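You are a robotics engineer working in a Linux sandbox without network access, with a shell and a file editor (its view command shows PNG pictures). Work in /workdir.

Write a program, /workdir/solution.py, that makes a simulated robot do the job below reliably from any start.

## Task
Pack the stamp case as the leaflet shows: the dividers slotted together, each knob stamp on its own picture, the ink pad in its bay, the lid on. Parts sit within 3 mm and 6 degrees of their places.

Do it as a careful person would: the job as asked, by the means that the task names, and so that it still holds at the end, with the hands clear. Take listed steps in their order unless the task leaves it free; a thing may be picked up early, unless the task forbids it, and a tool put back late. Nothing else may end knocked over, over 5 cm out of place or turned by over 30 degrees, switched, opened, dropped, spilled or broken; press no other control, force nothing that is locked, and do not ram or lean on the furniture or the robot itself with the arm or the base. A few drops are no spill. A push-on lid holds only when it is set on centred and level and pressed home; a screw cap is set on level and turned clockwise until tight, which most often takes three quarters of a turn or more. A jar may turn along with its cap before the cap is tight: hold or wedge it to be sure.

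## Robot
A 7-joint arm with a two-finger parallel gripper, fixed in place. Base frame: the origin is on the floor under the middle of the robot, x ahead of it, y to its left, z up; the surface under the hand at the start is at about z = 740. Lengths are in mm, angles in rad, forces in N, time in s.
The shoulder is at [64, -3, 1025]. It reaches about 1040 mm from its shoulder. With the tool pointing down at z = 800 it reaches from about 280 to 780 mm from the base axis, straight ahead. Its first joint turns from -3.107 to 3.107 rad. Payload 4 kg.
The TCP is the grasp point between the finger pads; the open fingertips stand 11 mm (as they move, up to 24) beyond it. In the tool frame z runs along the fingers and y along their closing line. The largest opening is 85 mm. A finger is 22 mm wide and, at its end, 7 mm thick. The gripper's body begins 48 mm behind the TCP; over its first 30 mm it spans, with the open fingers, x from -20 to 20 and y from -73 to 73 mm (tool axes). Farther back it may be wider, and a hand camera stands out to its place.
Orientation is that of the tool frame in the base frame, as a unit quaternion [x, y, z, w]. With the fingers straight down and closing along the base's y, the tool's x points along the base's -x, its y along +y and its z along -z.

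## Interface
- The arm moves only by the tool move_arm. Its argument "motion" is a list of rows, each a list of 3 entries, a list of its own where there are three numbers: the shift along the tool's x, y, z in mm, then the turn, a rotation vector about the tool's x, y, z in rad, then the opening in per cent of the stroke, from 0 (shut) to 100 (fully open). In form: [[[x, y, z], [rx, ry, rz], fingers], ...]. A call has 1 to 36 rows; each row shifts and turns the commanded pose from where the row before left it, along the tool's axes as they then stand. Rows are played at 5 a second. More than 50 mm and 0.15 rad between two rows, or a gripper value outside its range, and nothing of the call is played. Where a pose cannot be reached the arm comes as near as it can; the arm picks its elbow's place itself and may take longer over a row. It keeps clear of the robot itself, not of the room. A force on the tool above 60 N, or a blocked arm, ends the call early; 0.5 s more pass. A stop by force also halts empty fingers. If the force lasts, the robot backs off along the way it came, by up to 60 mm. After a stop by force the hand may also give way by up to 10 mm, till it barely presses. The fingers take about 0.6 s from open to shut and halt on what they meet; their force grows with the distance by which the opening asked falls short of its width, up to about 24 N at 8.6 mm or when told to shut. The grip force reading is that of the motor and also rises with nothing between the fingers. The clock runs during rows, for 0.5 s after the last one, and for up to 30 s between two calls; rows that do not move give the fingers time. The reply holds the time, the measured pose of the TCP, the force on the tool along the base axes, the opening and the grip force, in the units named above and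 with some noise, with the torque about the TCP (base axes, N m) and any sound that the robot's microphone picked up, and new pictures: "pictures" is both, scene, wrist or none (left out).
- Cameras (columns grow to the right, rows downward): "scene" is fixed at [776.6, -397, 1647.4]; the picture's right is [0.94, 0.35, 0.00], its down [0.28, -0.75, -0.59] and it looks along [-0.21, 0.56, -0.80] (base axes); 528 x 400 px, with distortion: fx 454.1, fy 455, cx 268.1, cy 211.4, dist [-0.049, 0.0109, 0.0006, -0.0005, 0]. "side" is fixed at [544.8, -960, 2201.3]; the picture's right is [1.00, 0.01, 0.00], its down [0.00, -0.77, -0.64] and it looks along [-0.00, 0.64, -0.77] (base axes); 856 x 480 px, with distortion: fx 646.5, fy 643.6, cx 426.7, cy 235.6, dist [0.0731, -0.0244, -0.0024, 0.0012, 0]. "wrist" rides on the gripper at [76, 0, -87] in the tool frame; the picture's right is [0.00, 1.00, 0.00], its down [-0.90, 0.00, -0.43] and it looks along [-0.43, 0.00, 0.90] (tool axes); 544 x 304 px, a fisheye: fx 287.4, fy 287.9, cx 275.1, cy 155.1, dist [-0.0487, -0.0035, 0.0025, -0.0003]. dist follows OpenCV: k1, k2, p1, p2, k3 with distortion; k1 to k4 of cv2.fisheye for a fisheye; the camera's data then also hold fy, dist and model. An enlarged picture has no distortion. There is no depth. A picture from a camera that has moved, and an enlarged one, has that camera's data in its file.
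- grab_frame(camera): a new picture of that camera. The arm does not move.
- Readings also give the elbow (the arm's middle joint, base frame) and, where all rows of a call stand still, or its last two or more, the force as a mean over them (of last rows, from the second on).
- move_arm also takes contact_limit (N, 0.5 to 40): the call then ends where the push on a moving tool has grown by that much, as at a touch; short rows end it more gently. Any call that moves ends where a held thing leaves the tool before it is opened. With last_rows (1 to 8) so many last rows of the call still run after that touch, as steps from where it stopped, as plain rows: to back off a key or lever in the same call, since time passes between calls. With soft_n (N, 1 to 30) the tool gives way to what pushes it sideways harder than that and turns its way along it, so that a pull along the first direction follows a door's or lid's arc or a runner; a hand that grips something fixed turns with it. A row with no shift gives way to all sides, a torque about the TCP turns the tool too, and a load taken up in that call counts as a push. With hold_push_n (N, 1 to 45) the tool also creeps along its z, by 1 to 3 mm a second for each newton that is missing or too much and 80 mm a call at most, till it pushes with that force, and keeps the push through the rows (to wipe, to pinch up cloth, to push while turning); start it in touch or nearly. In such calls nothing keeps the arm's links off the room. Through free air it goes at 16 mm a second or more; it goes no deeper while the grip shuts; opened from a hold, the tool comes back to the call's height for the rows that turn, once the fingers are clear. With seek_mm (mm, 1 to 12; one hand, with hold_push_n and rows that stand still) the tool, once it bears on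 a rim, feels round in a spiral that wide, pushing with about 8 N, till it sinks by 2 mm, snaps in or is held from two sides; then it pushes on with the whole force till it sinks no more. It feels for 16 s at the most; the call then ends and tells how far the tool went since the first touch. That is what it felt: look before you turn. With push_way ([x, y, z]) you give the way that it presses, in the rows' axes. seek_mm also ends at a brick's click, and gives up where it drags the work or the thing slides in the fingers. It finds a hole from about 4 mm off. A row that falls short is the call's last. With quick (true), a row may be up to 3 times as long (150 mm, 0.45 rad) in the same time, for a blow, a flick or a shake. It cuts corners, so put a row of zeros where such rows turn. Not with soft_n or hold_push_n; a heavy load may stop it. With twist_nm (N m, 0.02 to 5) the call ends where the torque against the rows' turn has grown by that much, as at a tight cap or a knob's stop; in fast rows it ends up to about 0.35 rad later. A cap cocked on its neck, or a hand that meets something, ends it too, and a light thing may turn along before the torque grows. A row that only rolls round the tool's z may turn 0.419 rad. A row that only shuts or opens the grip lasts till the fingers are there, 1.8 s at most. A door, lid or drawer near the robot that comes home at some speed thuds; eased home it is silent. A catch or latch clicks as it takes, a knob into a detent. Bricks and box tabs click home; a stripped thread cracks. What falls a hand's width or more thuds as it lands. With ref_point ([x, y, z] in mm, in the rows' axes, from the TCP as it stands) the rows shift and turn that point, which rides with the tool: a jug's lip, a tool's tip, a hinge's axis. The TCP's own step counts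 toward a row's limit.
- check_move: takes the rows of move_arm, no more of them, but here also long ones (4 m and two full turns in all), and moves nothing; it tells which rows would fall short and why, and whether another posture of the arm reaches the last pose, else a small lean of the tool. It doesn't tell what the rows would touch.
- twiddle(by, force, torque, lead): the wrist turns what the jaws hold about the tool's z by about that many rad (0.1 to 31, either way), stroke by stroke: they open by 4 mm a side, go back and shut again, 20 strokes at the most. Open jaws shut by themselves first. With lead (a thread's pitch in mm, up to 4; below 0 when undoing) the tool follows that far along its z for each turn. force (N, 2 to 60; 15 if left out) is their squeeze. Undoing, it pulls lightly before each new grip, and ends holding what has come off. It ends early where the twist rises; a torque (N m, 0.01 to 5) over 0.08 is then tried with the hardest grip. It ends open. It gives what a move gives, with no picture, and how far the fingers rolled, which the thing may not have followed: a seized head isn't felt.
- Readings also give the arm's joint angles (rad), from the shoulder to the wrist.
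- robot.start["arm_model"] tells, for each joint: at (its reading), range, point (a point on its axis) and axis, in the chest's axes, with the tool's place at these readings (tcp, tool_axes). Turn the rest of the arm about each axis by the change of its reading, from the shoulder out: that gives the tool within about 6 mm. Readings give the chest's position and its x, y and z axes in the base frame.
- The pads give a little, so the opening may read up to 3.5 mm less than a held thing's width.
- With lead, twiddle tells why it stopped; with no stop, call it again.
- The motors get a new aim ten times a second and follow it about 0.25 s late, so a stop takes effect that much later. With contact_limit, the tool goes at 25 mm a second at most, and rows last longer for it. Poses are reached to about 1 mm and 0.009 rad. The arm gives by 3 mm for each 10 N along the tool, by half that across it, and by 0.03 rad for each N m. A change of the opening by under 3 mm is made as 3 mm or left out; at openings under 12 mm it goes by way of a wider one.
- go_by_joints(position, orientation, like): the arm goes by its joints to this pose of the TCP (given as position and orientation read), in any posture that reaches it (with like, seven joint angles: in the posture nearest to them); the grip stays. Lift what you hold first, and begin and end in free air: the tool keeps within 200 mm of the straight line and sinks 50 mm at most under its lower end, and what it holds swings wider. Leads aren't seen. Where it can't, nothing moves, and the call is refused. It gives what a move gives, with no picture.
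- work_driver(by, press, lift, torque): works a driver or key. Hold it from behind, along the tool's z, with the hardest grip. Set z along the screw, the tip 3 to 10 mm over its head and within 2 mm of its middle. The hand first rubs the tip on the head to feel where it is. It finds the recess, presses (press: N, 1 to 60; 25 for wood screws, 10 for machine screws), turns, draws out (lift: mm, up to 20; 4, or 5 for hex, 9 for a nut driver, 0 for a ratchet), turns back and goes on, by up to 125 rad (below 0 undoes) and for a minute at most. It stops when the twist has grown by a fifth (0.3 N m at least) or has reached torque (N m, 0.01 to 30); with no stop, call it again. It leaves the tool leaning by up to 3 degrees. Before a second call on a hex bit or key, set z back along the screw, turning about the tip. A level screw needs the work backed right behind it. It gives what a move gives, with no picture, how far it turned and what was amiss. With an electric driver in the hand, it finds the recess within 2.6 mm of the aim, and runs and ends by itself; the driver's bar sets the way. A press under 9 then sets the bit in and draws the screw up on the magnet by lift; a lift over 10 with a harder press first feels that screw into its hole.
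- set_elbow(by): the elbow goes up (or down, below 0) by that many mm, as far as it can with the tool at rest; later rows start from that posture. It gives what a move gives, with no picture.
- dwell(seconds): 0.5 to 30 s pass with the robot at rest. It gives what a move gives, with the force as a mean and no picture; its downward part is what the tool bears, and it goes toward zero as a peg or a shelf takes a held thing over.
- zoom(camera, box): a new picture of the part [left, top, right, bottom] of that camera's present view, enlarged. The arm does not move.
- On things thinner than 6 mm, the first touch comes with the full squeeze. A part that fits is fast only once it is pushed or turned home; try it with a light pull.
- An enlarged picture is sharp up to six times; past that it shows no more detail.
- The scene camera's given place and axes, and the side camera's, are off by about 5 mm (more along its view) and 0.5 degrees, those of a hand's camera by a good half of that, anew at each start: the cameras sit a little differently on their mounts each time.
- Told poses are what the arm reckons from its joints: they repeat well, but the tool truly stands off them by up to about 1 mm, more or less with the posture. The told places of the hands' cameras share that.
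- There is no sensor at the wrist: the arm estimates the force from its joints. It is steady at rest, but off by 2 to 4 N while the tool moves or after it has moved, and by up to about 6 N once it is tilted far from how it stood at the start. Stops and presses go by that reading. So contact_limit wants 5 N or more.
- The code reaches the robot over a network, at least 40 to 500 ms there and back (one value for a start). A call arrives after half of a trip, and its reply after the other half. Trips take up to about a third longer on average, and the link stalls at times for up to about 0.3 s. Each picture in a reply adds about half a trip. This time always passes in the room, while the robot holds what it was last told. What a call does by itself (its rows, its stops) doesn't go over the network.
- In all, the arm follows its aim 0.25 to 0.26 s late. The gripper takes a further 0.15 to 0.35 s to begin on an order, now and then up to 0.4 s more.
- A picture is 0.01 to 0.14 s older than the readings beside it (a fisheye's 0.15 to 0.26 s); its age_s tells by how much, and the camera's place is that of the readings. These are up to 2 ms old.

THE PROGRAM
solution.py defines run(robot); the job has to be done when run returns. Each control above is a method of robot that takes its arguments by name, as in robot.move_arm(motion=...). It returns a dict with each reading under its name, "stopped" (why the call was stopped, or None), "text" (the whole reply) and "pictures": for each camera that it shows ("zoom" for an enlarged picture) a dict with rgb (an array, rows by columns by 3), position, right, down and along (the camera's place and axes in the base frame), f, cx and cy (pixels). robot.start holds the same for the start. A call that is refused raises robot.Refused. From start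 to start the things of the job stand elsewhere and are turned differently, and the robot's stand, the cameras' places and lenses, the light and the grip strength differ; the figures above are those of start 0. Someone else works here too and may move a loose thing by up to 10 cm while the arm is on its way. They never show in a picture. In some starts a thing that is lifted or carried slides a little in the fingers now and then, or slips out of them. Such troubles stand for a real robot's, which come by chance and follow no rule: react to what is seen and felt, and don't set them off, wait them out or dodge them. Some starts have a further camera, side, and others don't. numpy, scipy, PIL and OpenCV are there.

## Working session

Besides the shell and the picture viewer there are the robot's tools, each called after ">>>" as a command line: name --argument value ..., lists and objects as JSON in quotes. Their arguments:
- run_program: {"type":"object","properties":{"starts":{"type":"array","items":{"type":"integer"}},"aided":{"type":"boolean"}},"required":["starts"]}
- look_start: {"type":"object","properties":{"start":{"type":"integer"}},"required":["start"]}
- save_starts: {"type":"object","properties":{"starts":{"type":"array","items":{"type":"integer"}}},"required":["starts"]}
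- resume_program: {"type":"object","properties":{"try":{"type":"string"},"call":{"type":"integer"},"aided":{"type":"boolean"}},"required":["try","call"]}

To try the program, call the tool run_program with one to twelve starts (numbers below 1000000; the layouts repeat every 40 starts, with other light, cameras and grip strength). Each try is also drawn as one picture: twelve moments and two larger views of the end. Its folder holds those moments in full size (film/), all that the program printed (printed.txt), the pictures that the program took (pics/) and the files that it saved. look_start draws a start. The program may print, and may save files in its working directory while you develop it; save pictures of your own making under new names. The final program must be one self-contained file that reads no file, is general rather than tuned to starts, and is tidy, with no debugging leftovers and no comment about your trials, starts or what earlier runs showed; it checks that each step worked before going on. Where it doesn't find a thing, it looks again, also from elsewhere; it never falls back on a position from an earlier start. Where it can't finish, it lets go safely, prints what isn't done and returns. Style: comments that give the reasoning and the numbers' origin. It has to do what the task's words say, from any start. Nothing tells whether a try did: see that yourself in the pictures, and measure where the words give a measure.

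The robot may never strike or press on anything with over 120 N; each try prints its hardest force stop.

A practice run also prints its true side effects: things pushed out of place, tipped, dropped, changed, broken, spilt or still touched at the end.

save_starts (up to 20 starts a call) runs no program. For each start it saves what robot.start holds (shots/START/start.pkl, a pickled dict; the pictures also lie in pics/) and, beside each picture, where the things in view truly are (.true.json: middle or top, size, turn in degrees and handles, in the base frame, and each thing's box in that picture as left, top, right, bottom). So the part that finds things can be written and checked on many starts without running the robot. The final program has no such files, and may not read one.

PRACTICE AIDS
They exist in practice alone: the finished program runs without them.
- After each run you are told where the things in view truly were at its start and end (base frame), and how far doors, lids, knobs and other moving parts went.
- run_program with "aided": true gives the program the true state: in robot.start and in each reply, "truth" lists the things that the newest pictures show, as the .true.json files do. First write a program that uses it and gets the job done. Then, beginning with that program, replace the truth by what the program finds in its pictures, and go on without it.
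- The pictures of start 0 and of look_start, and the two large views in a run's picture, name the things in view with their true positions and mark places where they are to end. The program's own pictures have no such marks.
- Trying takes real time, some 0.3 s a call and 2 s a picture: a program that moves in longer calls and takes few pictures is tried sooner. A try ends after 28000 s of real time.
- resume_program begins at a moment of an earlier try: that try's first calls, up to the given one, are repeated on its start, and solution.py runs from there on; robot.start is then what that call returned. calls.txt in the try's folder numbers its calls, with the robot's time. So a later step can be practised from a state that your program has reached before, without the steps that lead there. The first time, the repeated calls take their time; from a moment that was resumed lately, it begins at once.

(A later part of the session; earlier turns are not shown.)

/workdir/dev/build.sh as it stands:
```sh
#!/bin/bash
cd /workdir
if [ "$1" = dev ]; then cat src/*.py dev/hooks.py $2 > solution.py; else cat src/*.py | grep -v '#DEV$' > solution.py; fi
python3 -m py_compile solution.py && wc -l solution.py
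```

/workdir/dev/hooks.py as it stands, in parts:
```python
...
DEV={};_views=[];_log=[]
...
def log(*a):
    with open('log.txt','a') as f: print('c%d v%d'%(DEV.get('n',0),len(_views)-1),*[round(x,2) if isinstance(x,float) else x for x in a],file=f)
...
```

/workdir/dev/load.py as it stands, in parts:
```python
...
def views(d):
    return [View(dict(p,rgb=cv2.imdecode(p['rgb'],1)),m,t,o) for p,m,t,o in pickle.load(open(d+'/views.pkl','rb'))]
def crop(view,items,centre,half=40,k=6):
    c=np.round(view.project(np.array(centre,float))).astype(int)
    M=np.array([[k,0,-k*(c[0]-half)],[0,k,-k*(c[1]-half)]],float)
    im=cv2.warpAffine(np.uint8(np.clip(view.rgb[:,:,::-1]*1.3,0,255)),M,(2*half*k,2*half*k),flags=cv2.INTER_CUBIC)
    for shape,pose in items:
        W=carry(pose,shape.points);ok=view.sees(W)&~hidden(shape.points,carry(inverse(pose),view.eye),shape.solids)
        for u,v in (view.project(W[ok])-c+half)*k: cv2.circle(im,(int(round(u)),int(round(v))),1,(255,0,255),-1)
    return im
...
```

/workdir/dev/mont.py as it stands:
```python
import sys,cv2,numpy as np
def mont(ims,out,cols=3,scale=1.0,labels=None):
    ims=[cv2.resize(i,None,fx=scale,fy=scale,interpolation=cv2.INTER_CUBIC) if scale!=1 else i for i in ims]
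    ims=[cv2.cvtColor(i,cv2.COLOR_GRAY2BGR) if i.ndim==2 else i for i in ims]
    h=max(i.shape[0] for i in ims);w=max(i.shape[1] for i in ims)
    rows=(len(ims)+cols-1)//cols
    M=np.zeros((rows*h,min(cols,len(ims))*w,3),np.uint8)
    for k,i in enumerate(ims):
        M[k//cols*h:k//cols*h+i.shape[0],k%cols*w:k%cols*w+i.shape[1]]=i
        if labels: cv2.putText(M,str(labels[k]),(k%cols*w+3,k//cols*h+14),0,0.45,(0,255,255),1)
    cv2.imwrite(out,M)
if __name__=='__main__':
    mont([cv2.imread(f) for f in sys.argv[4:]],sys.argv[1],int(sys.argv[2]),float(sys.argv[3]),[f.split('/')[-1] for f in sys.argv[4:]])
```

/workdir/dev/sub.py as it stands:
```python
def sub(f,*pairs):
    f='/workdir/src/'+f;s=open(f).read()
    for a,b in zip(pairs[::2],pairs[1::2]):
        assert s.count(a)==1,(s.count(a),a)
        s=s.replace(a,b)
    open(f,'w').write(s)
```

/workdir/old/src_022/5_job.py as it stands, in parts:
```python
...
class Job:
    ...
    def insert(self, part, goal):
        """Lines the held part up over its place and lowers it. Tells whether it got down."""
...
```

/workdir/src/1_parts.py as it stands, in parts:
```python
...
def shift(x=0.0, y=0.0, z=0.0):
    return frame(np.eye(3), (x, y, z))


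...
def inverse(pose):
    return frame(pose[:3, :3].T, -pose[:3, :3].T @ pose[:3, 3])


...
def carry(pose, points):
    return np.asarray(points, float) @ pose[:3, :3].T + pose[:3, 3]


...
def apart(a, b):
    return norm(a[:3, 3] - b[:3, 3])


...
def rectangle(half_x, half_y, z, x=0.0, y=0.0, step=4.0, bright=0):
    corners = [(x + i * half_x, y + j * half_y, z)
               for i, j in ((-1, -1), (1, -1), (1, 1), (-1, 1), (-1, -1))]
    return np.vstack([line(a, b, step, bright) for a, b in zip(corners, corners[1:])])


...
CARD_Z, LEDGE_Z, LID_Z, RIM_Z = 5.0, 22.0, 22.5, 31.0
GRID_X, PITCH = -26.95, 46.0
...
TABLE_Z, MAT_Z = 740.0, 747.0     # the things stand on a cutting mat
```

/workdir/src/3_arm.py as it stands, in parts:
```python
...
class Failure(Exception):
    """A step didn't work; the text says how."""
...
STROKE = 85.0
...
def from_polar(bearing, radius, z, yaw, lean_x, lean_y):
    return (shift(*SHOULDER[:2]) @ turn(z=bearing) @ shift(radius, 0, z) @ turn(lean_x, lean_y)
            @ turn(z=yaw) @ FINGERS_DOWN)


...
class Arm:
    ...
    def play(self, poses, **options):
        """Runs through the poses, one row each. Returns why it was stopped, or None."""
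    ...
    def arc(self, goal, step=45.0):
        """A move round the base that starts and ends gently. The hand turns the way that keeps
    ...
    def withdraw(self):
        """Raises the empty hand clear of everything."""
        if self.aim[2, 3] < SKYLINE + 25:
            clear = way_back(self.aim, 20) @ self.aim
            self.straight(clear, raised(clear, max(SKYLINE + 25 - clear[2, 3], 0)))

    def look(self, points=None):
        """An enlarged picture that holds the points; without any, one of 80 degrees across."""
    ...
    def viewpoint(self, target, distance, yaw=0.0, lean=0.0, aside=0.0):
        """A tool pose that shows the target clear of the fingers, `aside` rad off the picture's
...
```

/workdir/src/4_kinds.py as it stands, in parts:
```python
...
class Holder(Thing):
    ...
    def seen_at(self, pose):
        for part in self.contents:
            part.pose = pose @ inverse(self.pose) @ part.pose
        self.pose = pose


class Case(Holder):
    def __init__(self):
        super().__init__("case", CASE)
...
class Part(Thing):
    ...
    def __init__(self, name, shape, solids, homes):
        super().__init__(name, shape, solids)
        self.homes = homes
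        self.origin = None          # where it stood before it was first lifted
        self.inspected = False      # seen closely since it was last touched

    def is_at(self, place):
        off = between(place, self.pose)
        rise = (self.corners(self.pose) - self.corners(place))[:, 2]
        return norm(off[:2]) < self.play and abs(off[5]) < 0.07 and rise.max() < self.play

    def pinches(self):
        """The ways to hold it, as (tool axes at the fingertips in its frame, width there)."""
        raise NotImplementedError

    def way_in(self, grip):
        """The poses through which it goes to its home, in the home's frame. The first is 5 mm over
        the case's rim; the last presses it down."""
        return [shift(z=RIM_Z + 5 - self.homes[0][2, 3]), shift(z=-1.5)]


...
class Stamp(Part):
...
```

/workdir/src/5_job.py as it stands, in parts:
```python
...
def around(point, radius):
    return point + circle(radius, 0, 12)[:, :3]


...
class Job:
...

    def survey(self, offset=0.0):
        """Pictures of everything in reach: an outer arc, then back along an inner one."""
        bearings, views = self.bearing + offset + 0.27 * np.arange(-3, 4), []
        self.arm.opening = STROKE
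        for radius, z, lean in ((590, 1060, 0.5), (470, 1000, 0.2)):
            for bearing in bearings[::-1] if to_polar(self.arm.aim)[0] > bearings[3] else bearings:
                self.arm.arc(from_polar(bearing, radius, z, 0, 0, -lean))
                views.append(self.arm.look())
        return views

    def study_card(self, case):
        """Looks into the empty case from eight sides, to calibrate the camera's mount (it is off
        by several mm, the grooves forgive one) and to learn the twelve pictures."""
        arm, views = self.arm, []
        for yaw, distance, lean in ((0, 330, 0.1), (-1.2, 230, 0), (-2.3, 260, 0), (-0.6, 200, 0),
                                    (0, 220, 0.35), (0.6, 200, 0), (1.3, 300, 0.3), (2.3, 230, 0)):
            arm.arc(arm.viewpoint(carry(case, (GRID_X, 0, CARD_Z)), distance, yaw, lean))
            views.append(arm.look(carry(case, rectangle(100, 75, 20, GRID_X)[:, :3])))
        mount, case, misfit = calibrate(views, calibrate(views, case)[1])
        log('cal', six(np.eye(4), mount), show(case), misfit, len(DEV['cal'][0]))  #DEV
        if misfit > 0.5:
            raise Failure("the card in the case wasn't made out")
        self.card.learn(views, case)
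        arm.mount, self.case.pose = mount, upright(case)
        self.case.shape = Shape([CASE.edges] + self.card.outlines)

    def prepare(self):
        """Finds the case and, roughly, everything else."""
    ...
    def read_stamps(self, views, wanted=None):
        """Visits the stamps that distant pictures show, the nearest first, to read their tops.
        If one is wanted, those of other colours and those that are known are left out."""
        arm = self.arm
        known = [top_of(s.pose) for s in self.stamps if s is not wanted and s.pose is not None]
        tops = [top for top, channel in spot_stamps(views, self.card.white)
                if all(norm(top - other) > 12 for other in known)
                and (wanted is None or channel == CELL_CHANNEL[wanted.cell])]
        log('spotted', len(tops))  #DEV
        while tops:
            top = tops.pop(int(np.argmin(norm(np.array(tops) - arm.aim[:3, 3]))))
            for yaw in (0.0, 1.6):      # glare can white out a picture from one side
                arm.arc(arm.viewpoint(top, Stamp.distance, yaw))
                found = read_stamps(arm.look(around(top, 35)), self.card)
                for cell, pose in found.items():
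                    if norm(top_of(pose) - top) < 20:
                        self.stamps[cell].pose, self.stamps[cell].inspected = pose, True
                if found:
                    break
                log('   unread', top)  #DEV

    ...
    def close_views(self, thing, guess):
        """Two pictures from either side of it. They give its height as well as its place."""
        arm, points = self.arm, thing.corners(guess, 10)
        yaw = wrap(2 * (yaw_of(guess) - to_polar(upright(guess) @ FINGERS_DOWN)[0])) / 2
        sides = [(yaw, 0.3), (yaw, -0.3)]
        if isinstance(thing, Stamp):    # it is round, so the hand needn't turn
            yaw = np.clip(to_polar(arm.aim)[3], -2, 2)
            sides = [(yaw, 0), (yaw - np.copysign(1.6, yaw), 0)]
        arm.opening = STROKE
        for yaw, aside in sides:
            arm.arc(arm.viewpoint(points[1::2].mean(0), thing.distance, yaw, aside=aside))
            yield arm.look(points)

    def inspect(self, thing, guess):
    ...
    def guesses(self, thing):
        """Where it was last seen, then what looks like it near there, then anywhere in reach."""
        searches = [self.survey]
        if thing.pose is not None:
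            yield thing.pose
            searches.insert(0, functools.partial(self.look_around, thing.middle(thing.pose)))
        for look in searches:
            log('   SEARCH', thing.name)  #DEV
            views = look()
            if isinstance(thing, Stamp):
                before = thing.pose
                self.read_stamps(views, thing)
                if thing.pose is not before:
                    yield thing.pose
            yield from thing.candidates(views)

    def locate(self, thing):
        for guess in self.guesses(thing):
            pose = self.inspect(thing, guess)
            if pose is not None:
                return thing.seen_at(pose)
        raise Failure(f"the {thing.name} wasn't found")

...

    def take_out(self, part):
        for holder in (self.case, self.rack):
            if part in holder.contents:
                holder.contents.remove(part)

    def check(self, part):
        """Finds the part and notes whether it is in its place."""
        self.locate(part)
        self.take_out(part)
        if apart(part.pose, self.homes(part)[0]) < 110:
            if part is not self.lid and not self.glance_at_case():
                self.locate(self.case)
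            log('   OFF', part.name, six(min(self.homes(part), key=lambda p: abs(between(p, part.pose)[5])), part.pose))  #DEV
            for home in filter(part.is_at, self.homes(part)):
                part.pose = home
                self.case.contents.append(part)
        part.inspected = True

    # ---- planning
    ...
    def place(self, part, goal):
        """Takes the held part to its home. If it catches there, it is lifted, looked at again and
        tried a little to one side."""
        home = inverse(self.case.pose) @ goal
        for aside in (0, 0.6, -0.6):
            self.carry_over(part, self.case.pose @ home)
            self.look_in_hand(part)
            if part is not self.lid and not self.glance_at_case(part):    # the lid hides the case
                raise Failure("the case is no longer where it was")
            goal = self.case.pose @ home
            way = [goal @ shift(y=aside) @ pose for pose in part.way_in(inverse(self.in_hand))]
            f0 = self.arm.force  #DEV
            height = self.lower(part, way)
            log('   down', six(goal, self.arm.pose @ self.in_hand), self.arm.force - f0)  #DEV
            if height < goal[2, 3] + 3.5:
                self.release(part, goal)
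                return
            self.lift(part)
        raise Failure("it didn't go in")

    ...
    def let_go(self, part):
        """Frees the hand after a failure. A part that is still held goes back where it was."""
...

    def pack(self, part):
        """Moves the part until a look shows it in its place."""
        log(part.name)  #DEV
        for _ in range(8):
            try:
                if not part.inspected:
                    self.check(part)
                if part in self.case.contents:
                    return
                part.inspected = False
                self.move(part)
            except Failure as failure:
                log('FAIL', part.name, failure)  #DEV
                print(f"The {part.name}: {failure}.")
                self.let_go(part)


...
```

```bash
cd /workdir && tail -28 runs/023_start6/log.txt | cut -c1-200
```

```text
c472 v140       settle 0 0.56
c474 v140    gripped 41.9 [-0.2 -0.8 -0.3 | 3 -3 -1]
c477 v141       refit ink pad 1.0 [646.5 285.9 815.0 | yaw 43.9 tilt 0.4] [-0.7 0.4 -0.3 | 5 3 -7]
c477 v141    in hand ink pad 41.9 [-0.7 0.4 -0.3 | 5 3 -7]
c478 v142       refit case 0.99 [0.2 0.6 -0.6 | -0 -0 0]
c480 v142       settle 0 0.68
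c481 v142    down [1.0 -0.5 0.4 | 2 -4 0] [1.4 1.1 2.2]
c487 v144       refit ink pad 0.86 [655.1 293.6 770.1 | yaw 44.4 tilt 0.3] [0.9 0.2 0.5 | 4 -2 3]
c488 v145       refit case 0.87 [-0.3 0.1 0.6 | -1 1 0]
c488 v145    OFF ink pad [0.8 -0.2 -0.1 | 4 -2 3]
c488 v145 lid
c492 v147       refit lid 0.93 [828.3 180.4 747.7 | yaw 134.4 tilt 0.4] [-0.2 -0.4 0.4 | -3 6 -3]
c492 v147    grip 0.35 70.0 14 [0.7, 0.3]
c494 v148       refit lid 0.91 [827.4 179.9 748.1 | yaw 134.6 tilt 0.2] [0.2 1.0 0.4 | 2 -9 3]
c495 v148       settle 0 0.89
c497 v148    gripped 70.1 [0.3 0.9 -0.9 | -3 2 -6]
c500 v149       refit lid 0.87 [581.2 352.9 814.7 | yaw 134.6 tilt 2.2] [1.8 1.6 2.9 | 32 -10 6]
c500 v149    in hand lid 70.1 [1.8 1.6 2.9 | 32 -10 6]
c515 v149       settle 13 0.97
c516 v149    STOP stopped in row 9: the force on the tool changed by as much as was aske [588.3 353.8 834.6 | yaw 44.3 tilt 157.7] [ 0.9 -0.7 -2.4] 70.1
c516 v149    down [-0.1 -0.7 5.7 | -5 -11 2] [-1.2 -0.8 -1.4]
c520 v150       refit lid 0.85 [582.5 351.4 811.0 | yaw 134.3 tilt 1.7] [-0.7 1.6 0.1 | 21 -4 0]
c520 v150    in hand lid 70.1 [-0.7 1.6 0.1 | 21 -4 0]
c527 v150       settle 5 0.51
c528 v150    STOP stopped in row 10: the force on the tool changed by as much as was ask [587.2 354.9 830.9 | yaw 44.6 tilt 156.4] [-1.1 -2.5  3. ] 70.1
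c528 v150    down [0.4 -0.4 2.2 | -6 -9 4] [-1.3 -3.3  6.9]
c535 v152       refit lid 0.78 [591.8 358.3 770.3 | yaw 134.1 tilt 0.3] [-2.1 -0.5 -0.4 | -5 2 -2]
c535 v152    OFF lid [-2.1 -0.5 -0.4 | -5 2 -2]
```

>>> run_program --starts '[8,9,10]'

```text
start 8: the program ran to its end; ended at 996 s after 463 calls; force stops 0; side effects: none; picture: runs/024_start8/film.png
truly, at the start (base frame, mm): stamp case middle [462.0, 415.0, 762.0], turned -46.0 degrees; long divider middle [578.0, 124.0, 764.0], turned -46.0 degrees; long divider middle [602.0, 147.0, 764.0], turned -46.0 degrees; short divider middle [506.0, 56.0, 764.0], turned -46.0 degrees; short divider middle [530.0, 79.0, 764.0], turned -46.0 degrees; short divider middle [554.0, 102.0, 764.0], turned -46.0 degrees; sun knob stamp middle [161.0, 703.0, 772.0], turned -60.0 degrees; cloud knob stamp middle [233.0, 451.0, 772.0], turned -68.0 degrees; raindrop knob stamp middle [122.0, 589.0, 772.0], turned 127.0 degrees; lightning knob stamp middle [313.0, 674.0, 772.0], turned 42.0 degrees; clover knob stamp middle [302.0, 405.0, 772.0], turned -59.0 degrees; apple knob stamp middle [287.0, 502.0, 772.0], turned -36.0 degrees; spruce knob stamp middle [274.0, 590.0, 772.0], turned -22.0 degrees; blossom knob stamp middle [254.0, 735.0, 772.0], turned 102.0 degrees; note knob stamp middle [101.0, 493.0, 772.0], turned -140.0 degrees; diamond knob stamp middle [200.0, 606.0, 772.0], turned 54.0 degrees
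truly, at the end (base frame, mm): stamp case middle [462.0, 415.0, 762.0], turned -46.0 degrees; long divider middle [556.0, 240.0, 772.0], turned -45.0 degrees; long divider middle [460.0, 451.0, 765.0], turned -46.0 degrees; short divider middle [508.0, 265.0, 783.0], turned -102.0 degrees; short divider middle [548.0, 140.0, 759.0], turned -64.0 degrees; short divider middle [411.0, 468.0, 765.0], turned -136.0 degrees; sun knob stamp middle [429.0, 516.0, 777.0], turned 134.0 degrees; cloud knob stamp middle [461.0, 483.0, 777.0], turned -47.0 degrees; raindrop knob stamp middle [322.0, 501.0, 763.0], turned -54.0 degrees; lightning knob stamp middle [366.0, 635.0, 772.0], turned 22.0 degrees; clover knob stamp middle [393.0, 482.0, 777.0], turned -45.0 degrees; apple knob stamp middle [461.0, 421.0, 769.0], turned 126.0 degrees; spruce knob stamp middle [259.0, 595.0, 772.0], turned -13.0 degrees; blossom knob stamp middle [270.0, 723.0, 772.0], turned 111.0 degrees; note knob stamp middle [104.0, 492.0, 772.0], turned -139.0 degrees; diamond knob stamp middle [427.0, 416.0, 769.0], turned -148.0 degrees

start 9: the program ran to its end; ended at 956 s after 495 calls; force stops 0; side effects: none; picture: runs/024_start9/film.png
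truly, at the start (base frame, mm): stamp case middle [605.0, 272.0, 762.0], turned -45.0 degrees; long divider middle [727.0, -16.0, 764.0], turned -45.0 degrees; long divider middle [750.0, 8.0, 764.0], turned -45.0 degrees; short divider middle [657.0, -86.0, 764.0], turned -45.0 degrees; short divider middle [680.0, -62.0, 764.0], turned -45.0 degrees; short divider middle [704.0, -39.0, 764.0], turned -45.0 degrees; sun knob stamp middle [273.0, 281.0, 772.0], turned 172.0 degrees; cloud knob stamp middle [375.0, 279.0, 772.0], turned -54.0 degrees; raindrop knob stamp middle [298.0, 373.0, 772.0], turned -79.0 degrees; lightning knob stamp middle [523.0, 484.0, 772.0], turned 65.0 degrees; clover knob stamp middle [429.0, 597.0, 772.0], turned 43.0 degrees; apple knob stamp middle [366.0, 414.0, 772.0], turned 48.0 degrees; spruce knob stamp middle [461.0, 540.0, 772.0], turned 73.0 degrees; blossom knob stamp middle [375.0, 503.0, 772.0], turned 97.0 degrees; note knob stamp middle [329.0, 562.0, 772.0], turned -34.0 degrees; diamond knob stamp middle [327.0, 458.0, 772.0], turned -39.0 degrees
truly, at the end (base frame, mm): stamp case middle [605.0, 272.0, 762.0], turned -45.0 degrees; long divider middle [718.0, 0.0, 772.0], turned -56.0 degrees; long divider middle [603.0, 308.0, 765.0], turned 135.0 degrees; short divider middle [618.0, 212.0, 779.0], turned -123.0 degrees; short divider middle [586.0, 292.0, 765.0], turned -135.0 degrees; short divider middle [550.0, 339.0, 779.0], turned -179.0 degrees; sun knob stamp middle [571.0, 372.0, 777.0], turned -45.0 degrees; cloud knob stamp middle [375.0, 279.0, 772.0], turned -54.0 degrees; raindrop knob stamp middle [339.0, 311.0, 764.0], turned 4.0 degrees; lightning knob stamp middle [659.0, 568.0, 757.0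], turned -8.0 degrees; clover knob stamp middle [622.0, 522.0, 757.0], turned 136.0 degrees; apple knob stamp middle [335.0, 374.0, 764.0], turned -143.0 degrees; spruce knob stamp middle [493.0, 447.0, 764.0], turned -131.0 degrees; blossom knob stamp middle [385.0, 535.0, 764.0], turned -108.0 degrees; note knob stamp middle [517.0, 407.0, 764.0], turned -69.0 degrees; diamond knob stamp middle [534.0, 285.0, 777.0], turned -37.0 degrees

start 10: the program ran to its end; ended at 1019 s after 494 calls; force stops 0; side effects: none; picture: runs/024_start10/film.png
truly, at the start (base frame, mm): stamp case middle [579.0, 367.0, 762.0], turned -44.0 degrees; long divider middle [704.0, 81.0, 764.0], turned -44.0 degrees; long divider middle [727.0, 104.0, 764.0], turned -44.0 degrees; short divider middle [635.0, 10.0, 764.0], turned -44.0 degrees; short divider middle [658.0, 34.0, 764.0], turned -44.0 degrees; short divider middle [681.0, 57.0, 764.0], turned -44.0 degrees; sun knob stamp middle [308.0, 671.0, 772.0], turned 168.0 degrees; cloud knob stamp middle [373.0, 380.0, 772.0], turned -117.0 degrees; raindrop knob stamp middle [232.0, 488.0, 772.0], turned 74.0 degrees; lightning knob stamp middle [394.0, 470.0, 772.0], turned 6.0 degrees; clover knob stamp middle [437.0, 651.0, 772.0], turned -109.0 degrees; apple knob stamp middle [458.0, 521.0, 772.0], turned 58.0 degrees; spruce knob stamp middle [298.0, 446.0, 772.0], turned -64.0 degrees; blossom knob stamp middle [520.0, 554.0, 772.0], turned 32.0 degrees; note knob stamp middle [335.0, 750.0, 770.0], turned 180.0 degrees; diamond knob stamp middle [299.0, 550.0, 772.0], turned -39.0 degrees
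truly, at the end (base frame, mm): stamp case middle [579.0, 367.0, 762.0], turned -44.0 degrees; long divider middle [663.0, 167.0, 768.0], turned -91.0 degrees; long divider middle [576.0, 403.0, 765.0], turned 136.0 degrees; short divider middle [593.0, 355.0, 765.0], turned -135.0 degrees; short divider middle [645.0, 217.0, 769.0], turned -95.0 degrees; short divider middle [562.0, 365.0, 779.0], turned -161.0 degrees; sun knob stamp middle [543.0, 468.0, 777.0], turned -44.0 degrees; cloud knob stamp middle [373.0, 379.0, 772.0], turned -117.0 degrees; raindrop knob stamp middle [266.0, 493.0, 772.0], turned 62.0 degrees; lightning knob stamp middle [423.0, 493.0, 764.0], turned 62.0 degrees; clover knob stamp middle [482.0, 394.0, 769.0], turned -9.0 degrees; apple knob stamp middle [528.0, 405.0, 777.0], turned 4.0 degrees; spruce knob stamp middle [347.0, 439.0, 764.0], turned -13.0 degrees; blossom knob stamp middle [599.0, 327.0, 777.0], turned 179.0 degrees; note knob stamp middle [334.0, 668.0, 764.0], turned 146.0 degrees; diamond knob stamp middle [367.0, 506.0, 772.0], turned -33.0 degrees
```

```bash
cd /workdir && cat > dev/drops.py <<'E'
exec(open('/workdir/dev/load.py').read())
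def drops(pattern='024_*'):
    out=[]
    for d in sorted(glob.glob('/workdir/runs/'+pattern)):
        V=views(d)
        for r in pickle.load(open(d+'/keep.pkl','rb')):
            out.append(dict(r,V=V[r['view']:r['view']+4],run=d.split('/')[-1],all=V))
    return out
E
python3 - <<'E'
exec(open('/workdir/dev/drops.py').read())
D=drops()
print([(i,d['run'][9:],d['k']) for i,d in enumerate(D)])
sel=[i for i,d in enumerate(D) if d['k']<5 or d['k']>16]
mont([np.uint8(D[i]['V'][1].rgb[:,:,::-1]) for i in sel],'v/a.jpg',4,0.7,sel)
E
grep -h "FAIL" runs/024_*/log.txt | grep -v slipped
```

```text
[(0, '10', 1), (1, '10', 2), (2, '10', 3), (3, '10', 6), (4, '10', 7), (5, '10', 8), (6, '10', 9), (7, '10', 10), (8, '10', 11), (9, '10', 12), (10, '10', 13), (11, '10', 14), (12, '10', 15), (13, '10', 16), (14, '10', 17), (15, '10', 18), (16, '8', 1), (17, '8', 3), (18, '8', 4), (19, '8', 7), (20, '8', 8), (21, '8', 9), (22, '8', 10), (23, '8', 11), (24, '8', 12), (25, '8', 13), (26, '8', 14), (27, '8', 15), (28, '8', 16), (29, '8', 17), (30, '8', 18), (31, '9', 1), (32, '9', 2), (33, '9', 4), (34, '9', 6), (35, '9', 7), (36, '9', 8), (37, '9', 9), (38, '9', 10), (39, '9', 11), (40, '9', 12), (41, '9', 13), (42, '9', 14), (43, '9', 15), (44, '9', 16), (45, '9', 17), (46, '9', 18)]
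c250 v86 FAIL cloud stamp it didn't go in
c249 v84 FAIL cloud stamp it didn't go in
```

View /workdir/v/a.jpg

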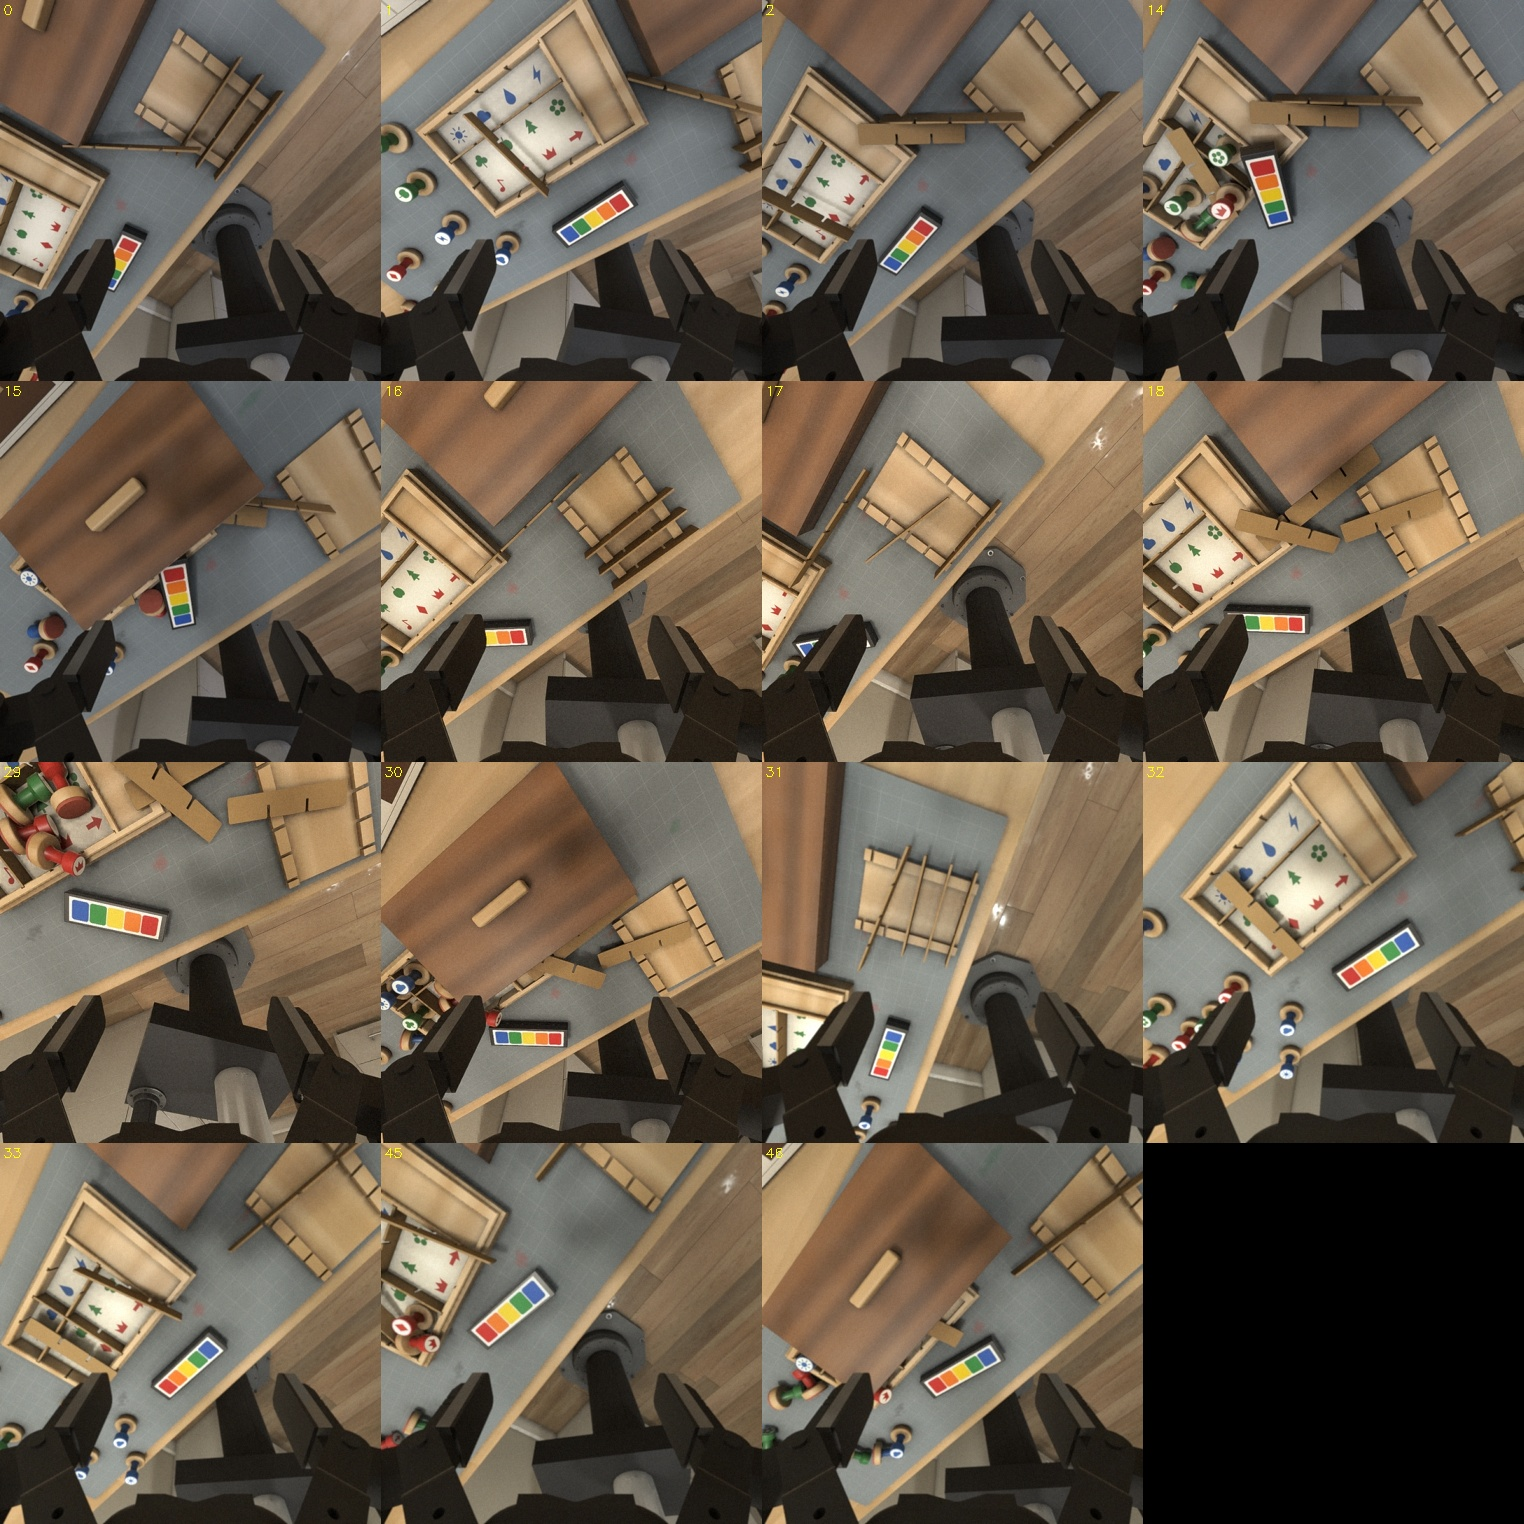

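```bash
cd /workdir && python3 - <<'E'
exec(open('/workdir/dev/drops.py').read())
D=drops()
ims=[];sel=[5,6,8,10,19,22,26,35,38,39,41,42]
T={5:(423,493,764),6:(482,394,769),8:(347,439,764),10:(334,668,764),19:(322,501,763),22:(461,421,769),26:(427,416,769),35:(339,311,764),38:(335,374,764),39:(493,447,764),41:(517,407,764),42:(534,285,777)}
for i in sel:
    ims.append(crop(D[i]['V'][2],[],T[i],45,3))
mont(ims,'v/a.jpg',4,1.0,sel)
E
```

```text
(no output)
```

View /workdir/v/a.jpg

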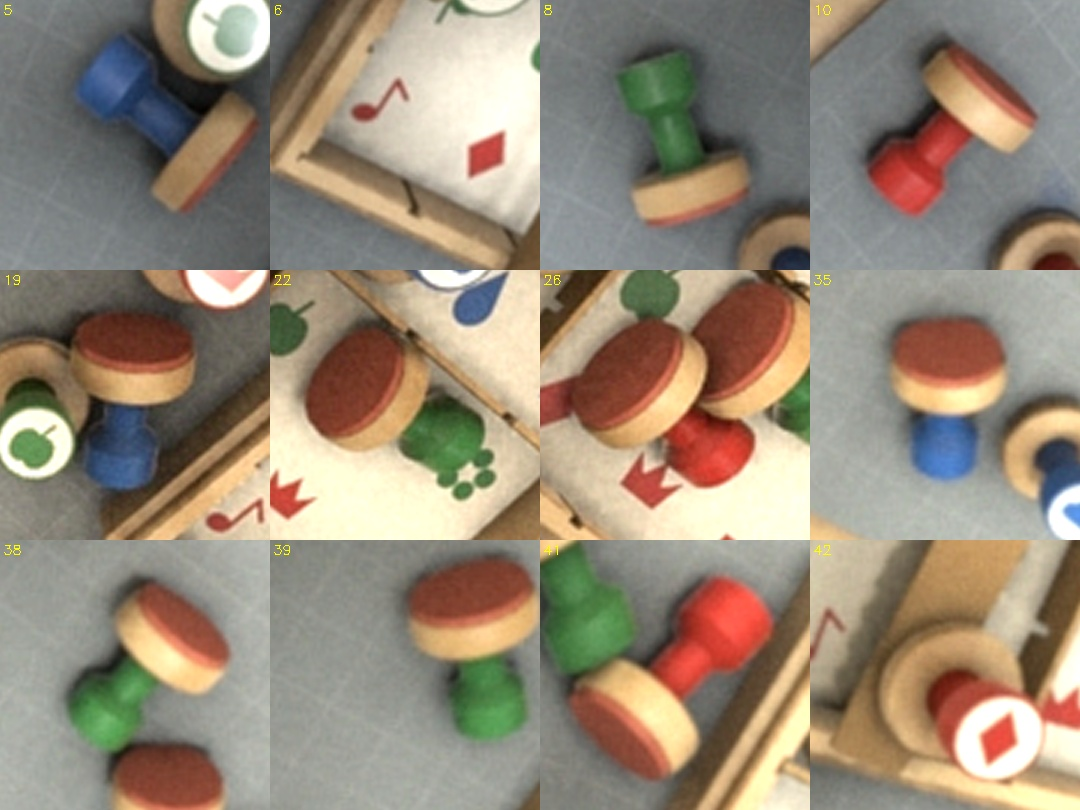

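```bash
cd /workdir && python3 - <<'E'
import sys
sys.path.insert(0,'dev')
from sub import sub
sub('4_kinds.py','''        self.origin = None          # where it stood before it was first lifted
        self.inspected = False      # seen closely since it was last touched
''','''        self.origin = None      # where it stood before it was first lifted
''',
'''    def way_in(self, grip):
        # The arm gives''','''    def is_at(self, place):
        # It hides the case, which may have been nudged. But it can't be this low unless it has
        # gone over the lip, which leaves it less than 2 mm of play.
        return apart(place, self.pose) < 20 and super().is_at(
            shift(*(self.pose - place)[:2, 3]) @ place)

    def way_in(self, grip):
        # The arm gives''')
s=open('src/5_job.py').read()
s=s[:s.index('    def pack(self, part):')]+'''    # ---- the whole job

    def attempt(self, step, part):
        """Runs a step on a part. If that fails, the hand is freed and False is returned."""
        try:
            step(part)
            return True
        except Failure as failure:
            log('FAIL', part.name, failure)  #DEV
            print(f"Trouble with the {part.name}: {failure}.")
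            self.let_go(part)
            return False

    def put_in(self, part, moves=5):
        """Moves the part until a look shows it in its place. True if it was there already."""
        log(part.name)  #DEV
        for done in range(moves + 1):
            if not self.attempt(self.check, part):
                break
            if part in self.case.contents:
                return done == 0
            if done < moves:
                self.attempt(self.move, part)
        return False

    def pack(self, parts):
        """Goes through the parts until a whole round finds nothing to do: a later one may have
        disturbed an earlier one, or stood in its way."""
        for _ in range(3):
            if all([self.put_in(part) for part in parts]):
                break
        if any(part not in self.case.contents for part in parts):
            raise Failure("a step of the leaflet couldn't be completed")

    def close(self):
        """Puts the lid on. If it lands askew, it's set aside and what is under it checked again."""
        for _ in range(5):
            if self.attempt(self.check, self.lid) and self.lid in self.case.contents:
                return
            self.attempt(self.move, self.lid)

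    def work(self):
        self.prepare()
        for step in (self.dividers[:2], self.dividers[2:], self.stamps, [self.pad]):
            self.pack(step)
        self.close()


def run(robot):
    job = Job(robot)
    try:
        job.work()
    except Failure as failure:
        print(f"Stopped, as {failure}.")
    job.arm.withdraw()
    missing = [part.name for part in job.parts if part not in job.case.contents]
    print("Not in place: " + ", ".join(missing) + "." if missing else "The case is packed.")
'''
open('src/5_job.py','w').write(s)
sub('5_job.py','''        bearings, views = self.bearing + offset + 0.27 * np.arange(-3, 4), []
        self.arm.opening = STROKE
''','''        bearings, views = self.bearing + offset + 0.27 * np.arange(-3, 4), []
''',
'''                self.arm.arc(from_polar(bearing, radius, z, 0, 0, -lean))
                views.append(self.arm.look())
''','''                views.append(self.look_from(from_polar(bearing, radius, z, 0, 0, -lean)))
''',
'''    def survey(self, offset''','''    def look_from(self, tool, points=None):
        if self.in_hand is None:    # open fingers hide less
            self.arm.opening = STROKE
        self.arm.arc(tool)
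        return self.arm.look(points)

    def survey(self, offset''',
'''            arm.arc(arm.viewpoint(carry(case, (GRID_X, 0, CARD_Z)), distance, yaw, lean))
            views.append(arm.look(carry(case, rectangle(100, 75, 20, GRID_X)[:, :3])))
''','''            tool = arm.viewpoint(carry(case, (GRID_X, 0, CARD_Z)), distance, yaw, lean)
            views.append(self.look_from(tool, carry(case, rectangle(100, 75, 20, GRID_X)[:, :3])))
''',
'''                arm.arc(arm.viewpoint(top, Stamp.distance, yaw))
                found = read_stamps(arm.look(around(top, 35)), self.card)
''','''                view = self.look_from(arm.viewpoint(top, Stamp.distance, yaw), around(top, 35))
                found = read_stamps(view, self.card)
''',
'self.stamps[cell].pose, self.stamps[cell].inspected = pose, True','self.stamps[cell].pose = pose',
'''        arm.opening = STROKE
        for yaw, aside in sides:
            arm.arc(arm.viewpoint(points[1::2].mean(0), thing.distance, yaw, aside=aside))
            yield arm.look(points)
''','''        for yaw, aside in sides:
            tool = arm.viewpoint(points[1::2].mean(0), thing.distance, yaw, aside=aside)
            yield self.look_from(tool, points)
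''',
'''        arm, views = self.arm, []
        arm.opening = STROKE
        for yaw, aside in ((-1.6, 0.35), (-0.5, -0.3), (0.5, 0.3), (1.6, -0.35)):
            arm.arc(arm.viewpoint(np.r_[point[:2], MAT_Z], 360, yaw, aside=aside))
            views.append(arm.look())
        return views
''','''        return [self.look_from(self.arm.viewpoint(np.r_[point[:2], MAT_Z], 360, yaw, aside=aside))
                for yaw, aside in ((-1.6, 0.35), (-0.5, -0.3), (0.5, 0.3), (1.6, -0.35))]
''',
'''            yield thing.pose
            searches.insert''','''            yield thing.pose
            if thing in self.case.contents:     # it may have been shifted along with the case
                self.locate(self.case)
                yield thing.pose
            searches.insert''',
'''        self.locate(part)
        self.take_out(part)
        if apart''','''        if part in self.rack.contents:
            self.locate(self.rack)
        try:
            self.locate(part)
        finally:
            self.take_out(part, self.case)
        if apart''',
'''                self.case.contents.append(part)
        part.inspected = True
''','''                self.case.contents.append(part)
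''',
'''    def take_out(self, part):
        for holder in (self.case, self.rack):
            if part in holder.contents:
                holder.contents.remove(part)

''','',
'self.take_out(part, self.case)','self.case.give_up(part)',
'self.take_out(part)','self.rack.give_up(part)',
'''                raise Failure("the case is no longer where it was")
''','''                self.locate(self.case)
                continue
''',
'for aside in (0, 0.6, -0.6):','for aside in (0, 0.6, -0.6, 0):')
sub('4_kinds.py','''            part.pose = pose @ inverse(self.pose) @ part.pose
        self.pose = pose
''','''            part.pose = pose @ inverse(self.pose) @ part.pose
        self.pose = pose

    def give_up(self, part):
        self.contents = [other for other in self.contents if other is not part]
''')
E
sed -i 's/^\(.*unused.*\)$/try:\n    \1\nexcept Exception as e: print(e)/' dev/names.py; cat dev/names.py; dev/build.sh dev
```

```text
import ast,builtins,sys
t=ast.parse(open('/workdir/solution.py').read());d=set(dir(builtins));attrs=set()
for n in ast.walk(t):
    if isinstance(n,(ast.FunctionDef,ast.ClassDef)): d.add(n.name);attrs.add(n.name)
    if isinstance(n,ast.Name) and isinstance(n.ctx,ast.Store): d.add(n.id);attrs.add(n.id)
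    if isinstance(n,ast.arg): d.add(n.arg)
    if isinstance(n,ast.alias): d.add(n.asname or n.name)
    if isinstance(n,ast.ExceptHandler): d.add(n.name)
    if isinstance(n,ast.Attribute) and isinstance(n.ctx,ast.Store): attrs.add(n.attr)
used={n.id for n in ast.walk(t) if isinstance(n,ast.Name) and isinstance(n.ctx,ast.Load)}
ua={n.attr for n in ast.walk(t) if isinstance(n,ast.Attribute)}
print('undefined',used-d,{n.attr for n in ast.walk(t) if isinstance(n,ast.Attribute) and ast.unparse(n.value) in('self','arm','part','thing','job','self.arm','self.case','self.rack','view','stamp','divider') and n.attr not in attrs})
try:
    print('unused',{n.name for n in ast.walk(t) if isinstance(n,ast.FunctionDef) and n.name not in used|ua and n.name[0]!='_'},{x for x in d if x.isupper() and x not in used and len(x)>2})
except Exception as e: print(e)
1635 solution.py
```

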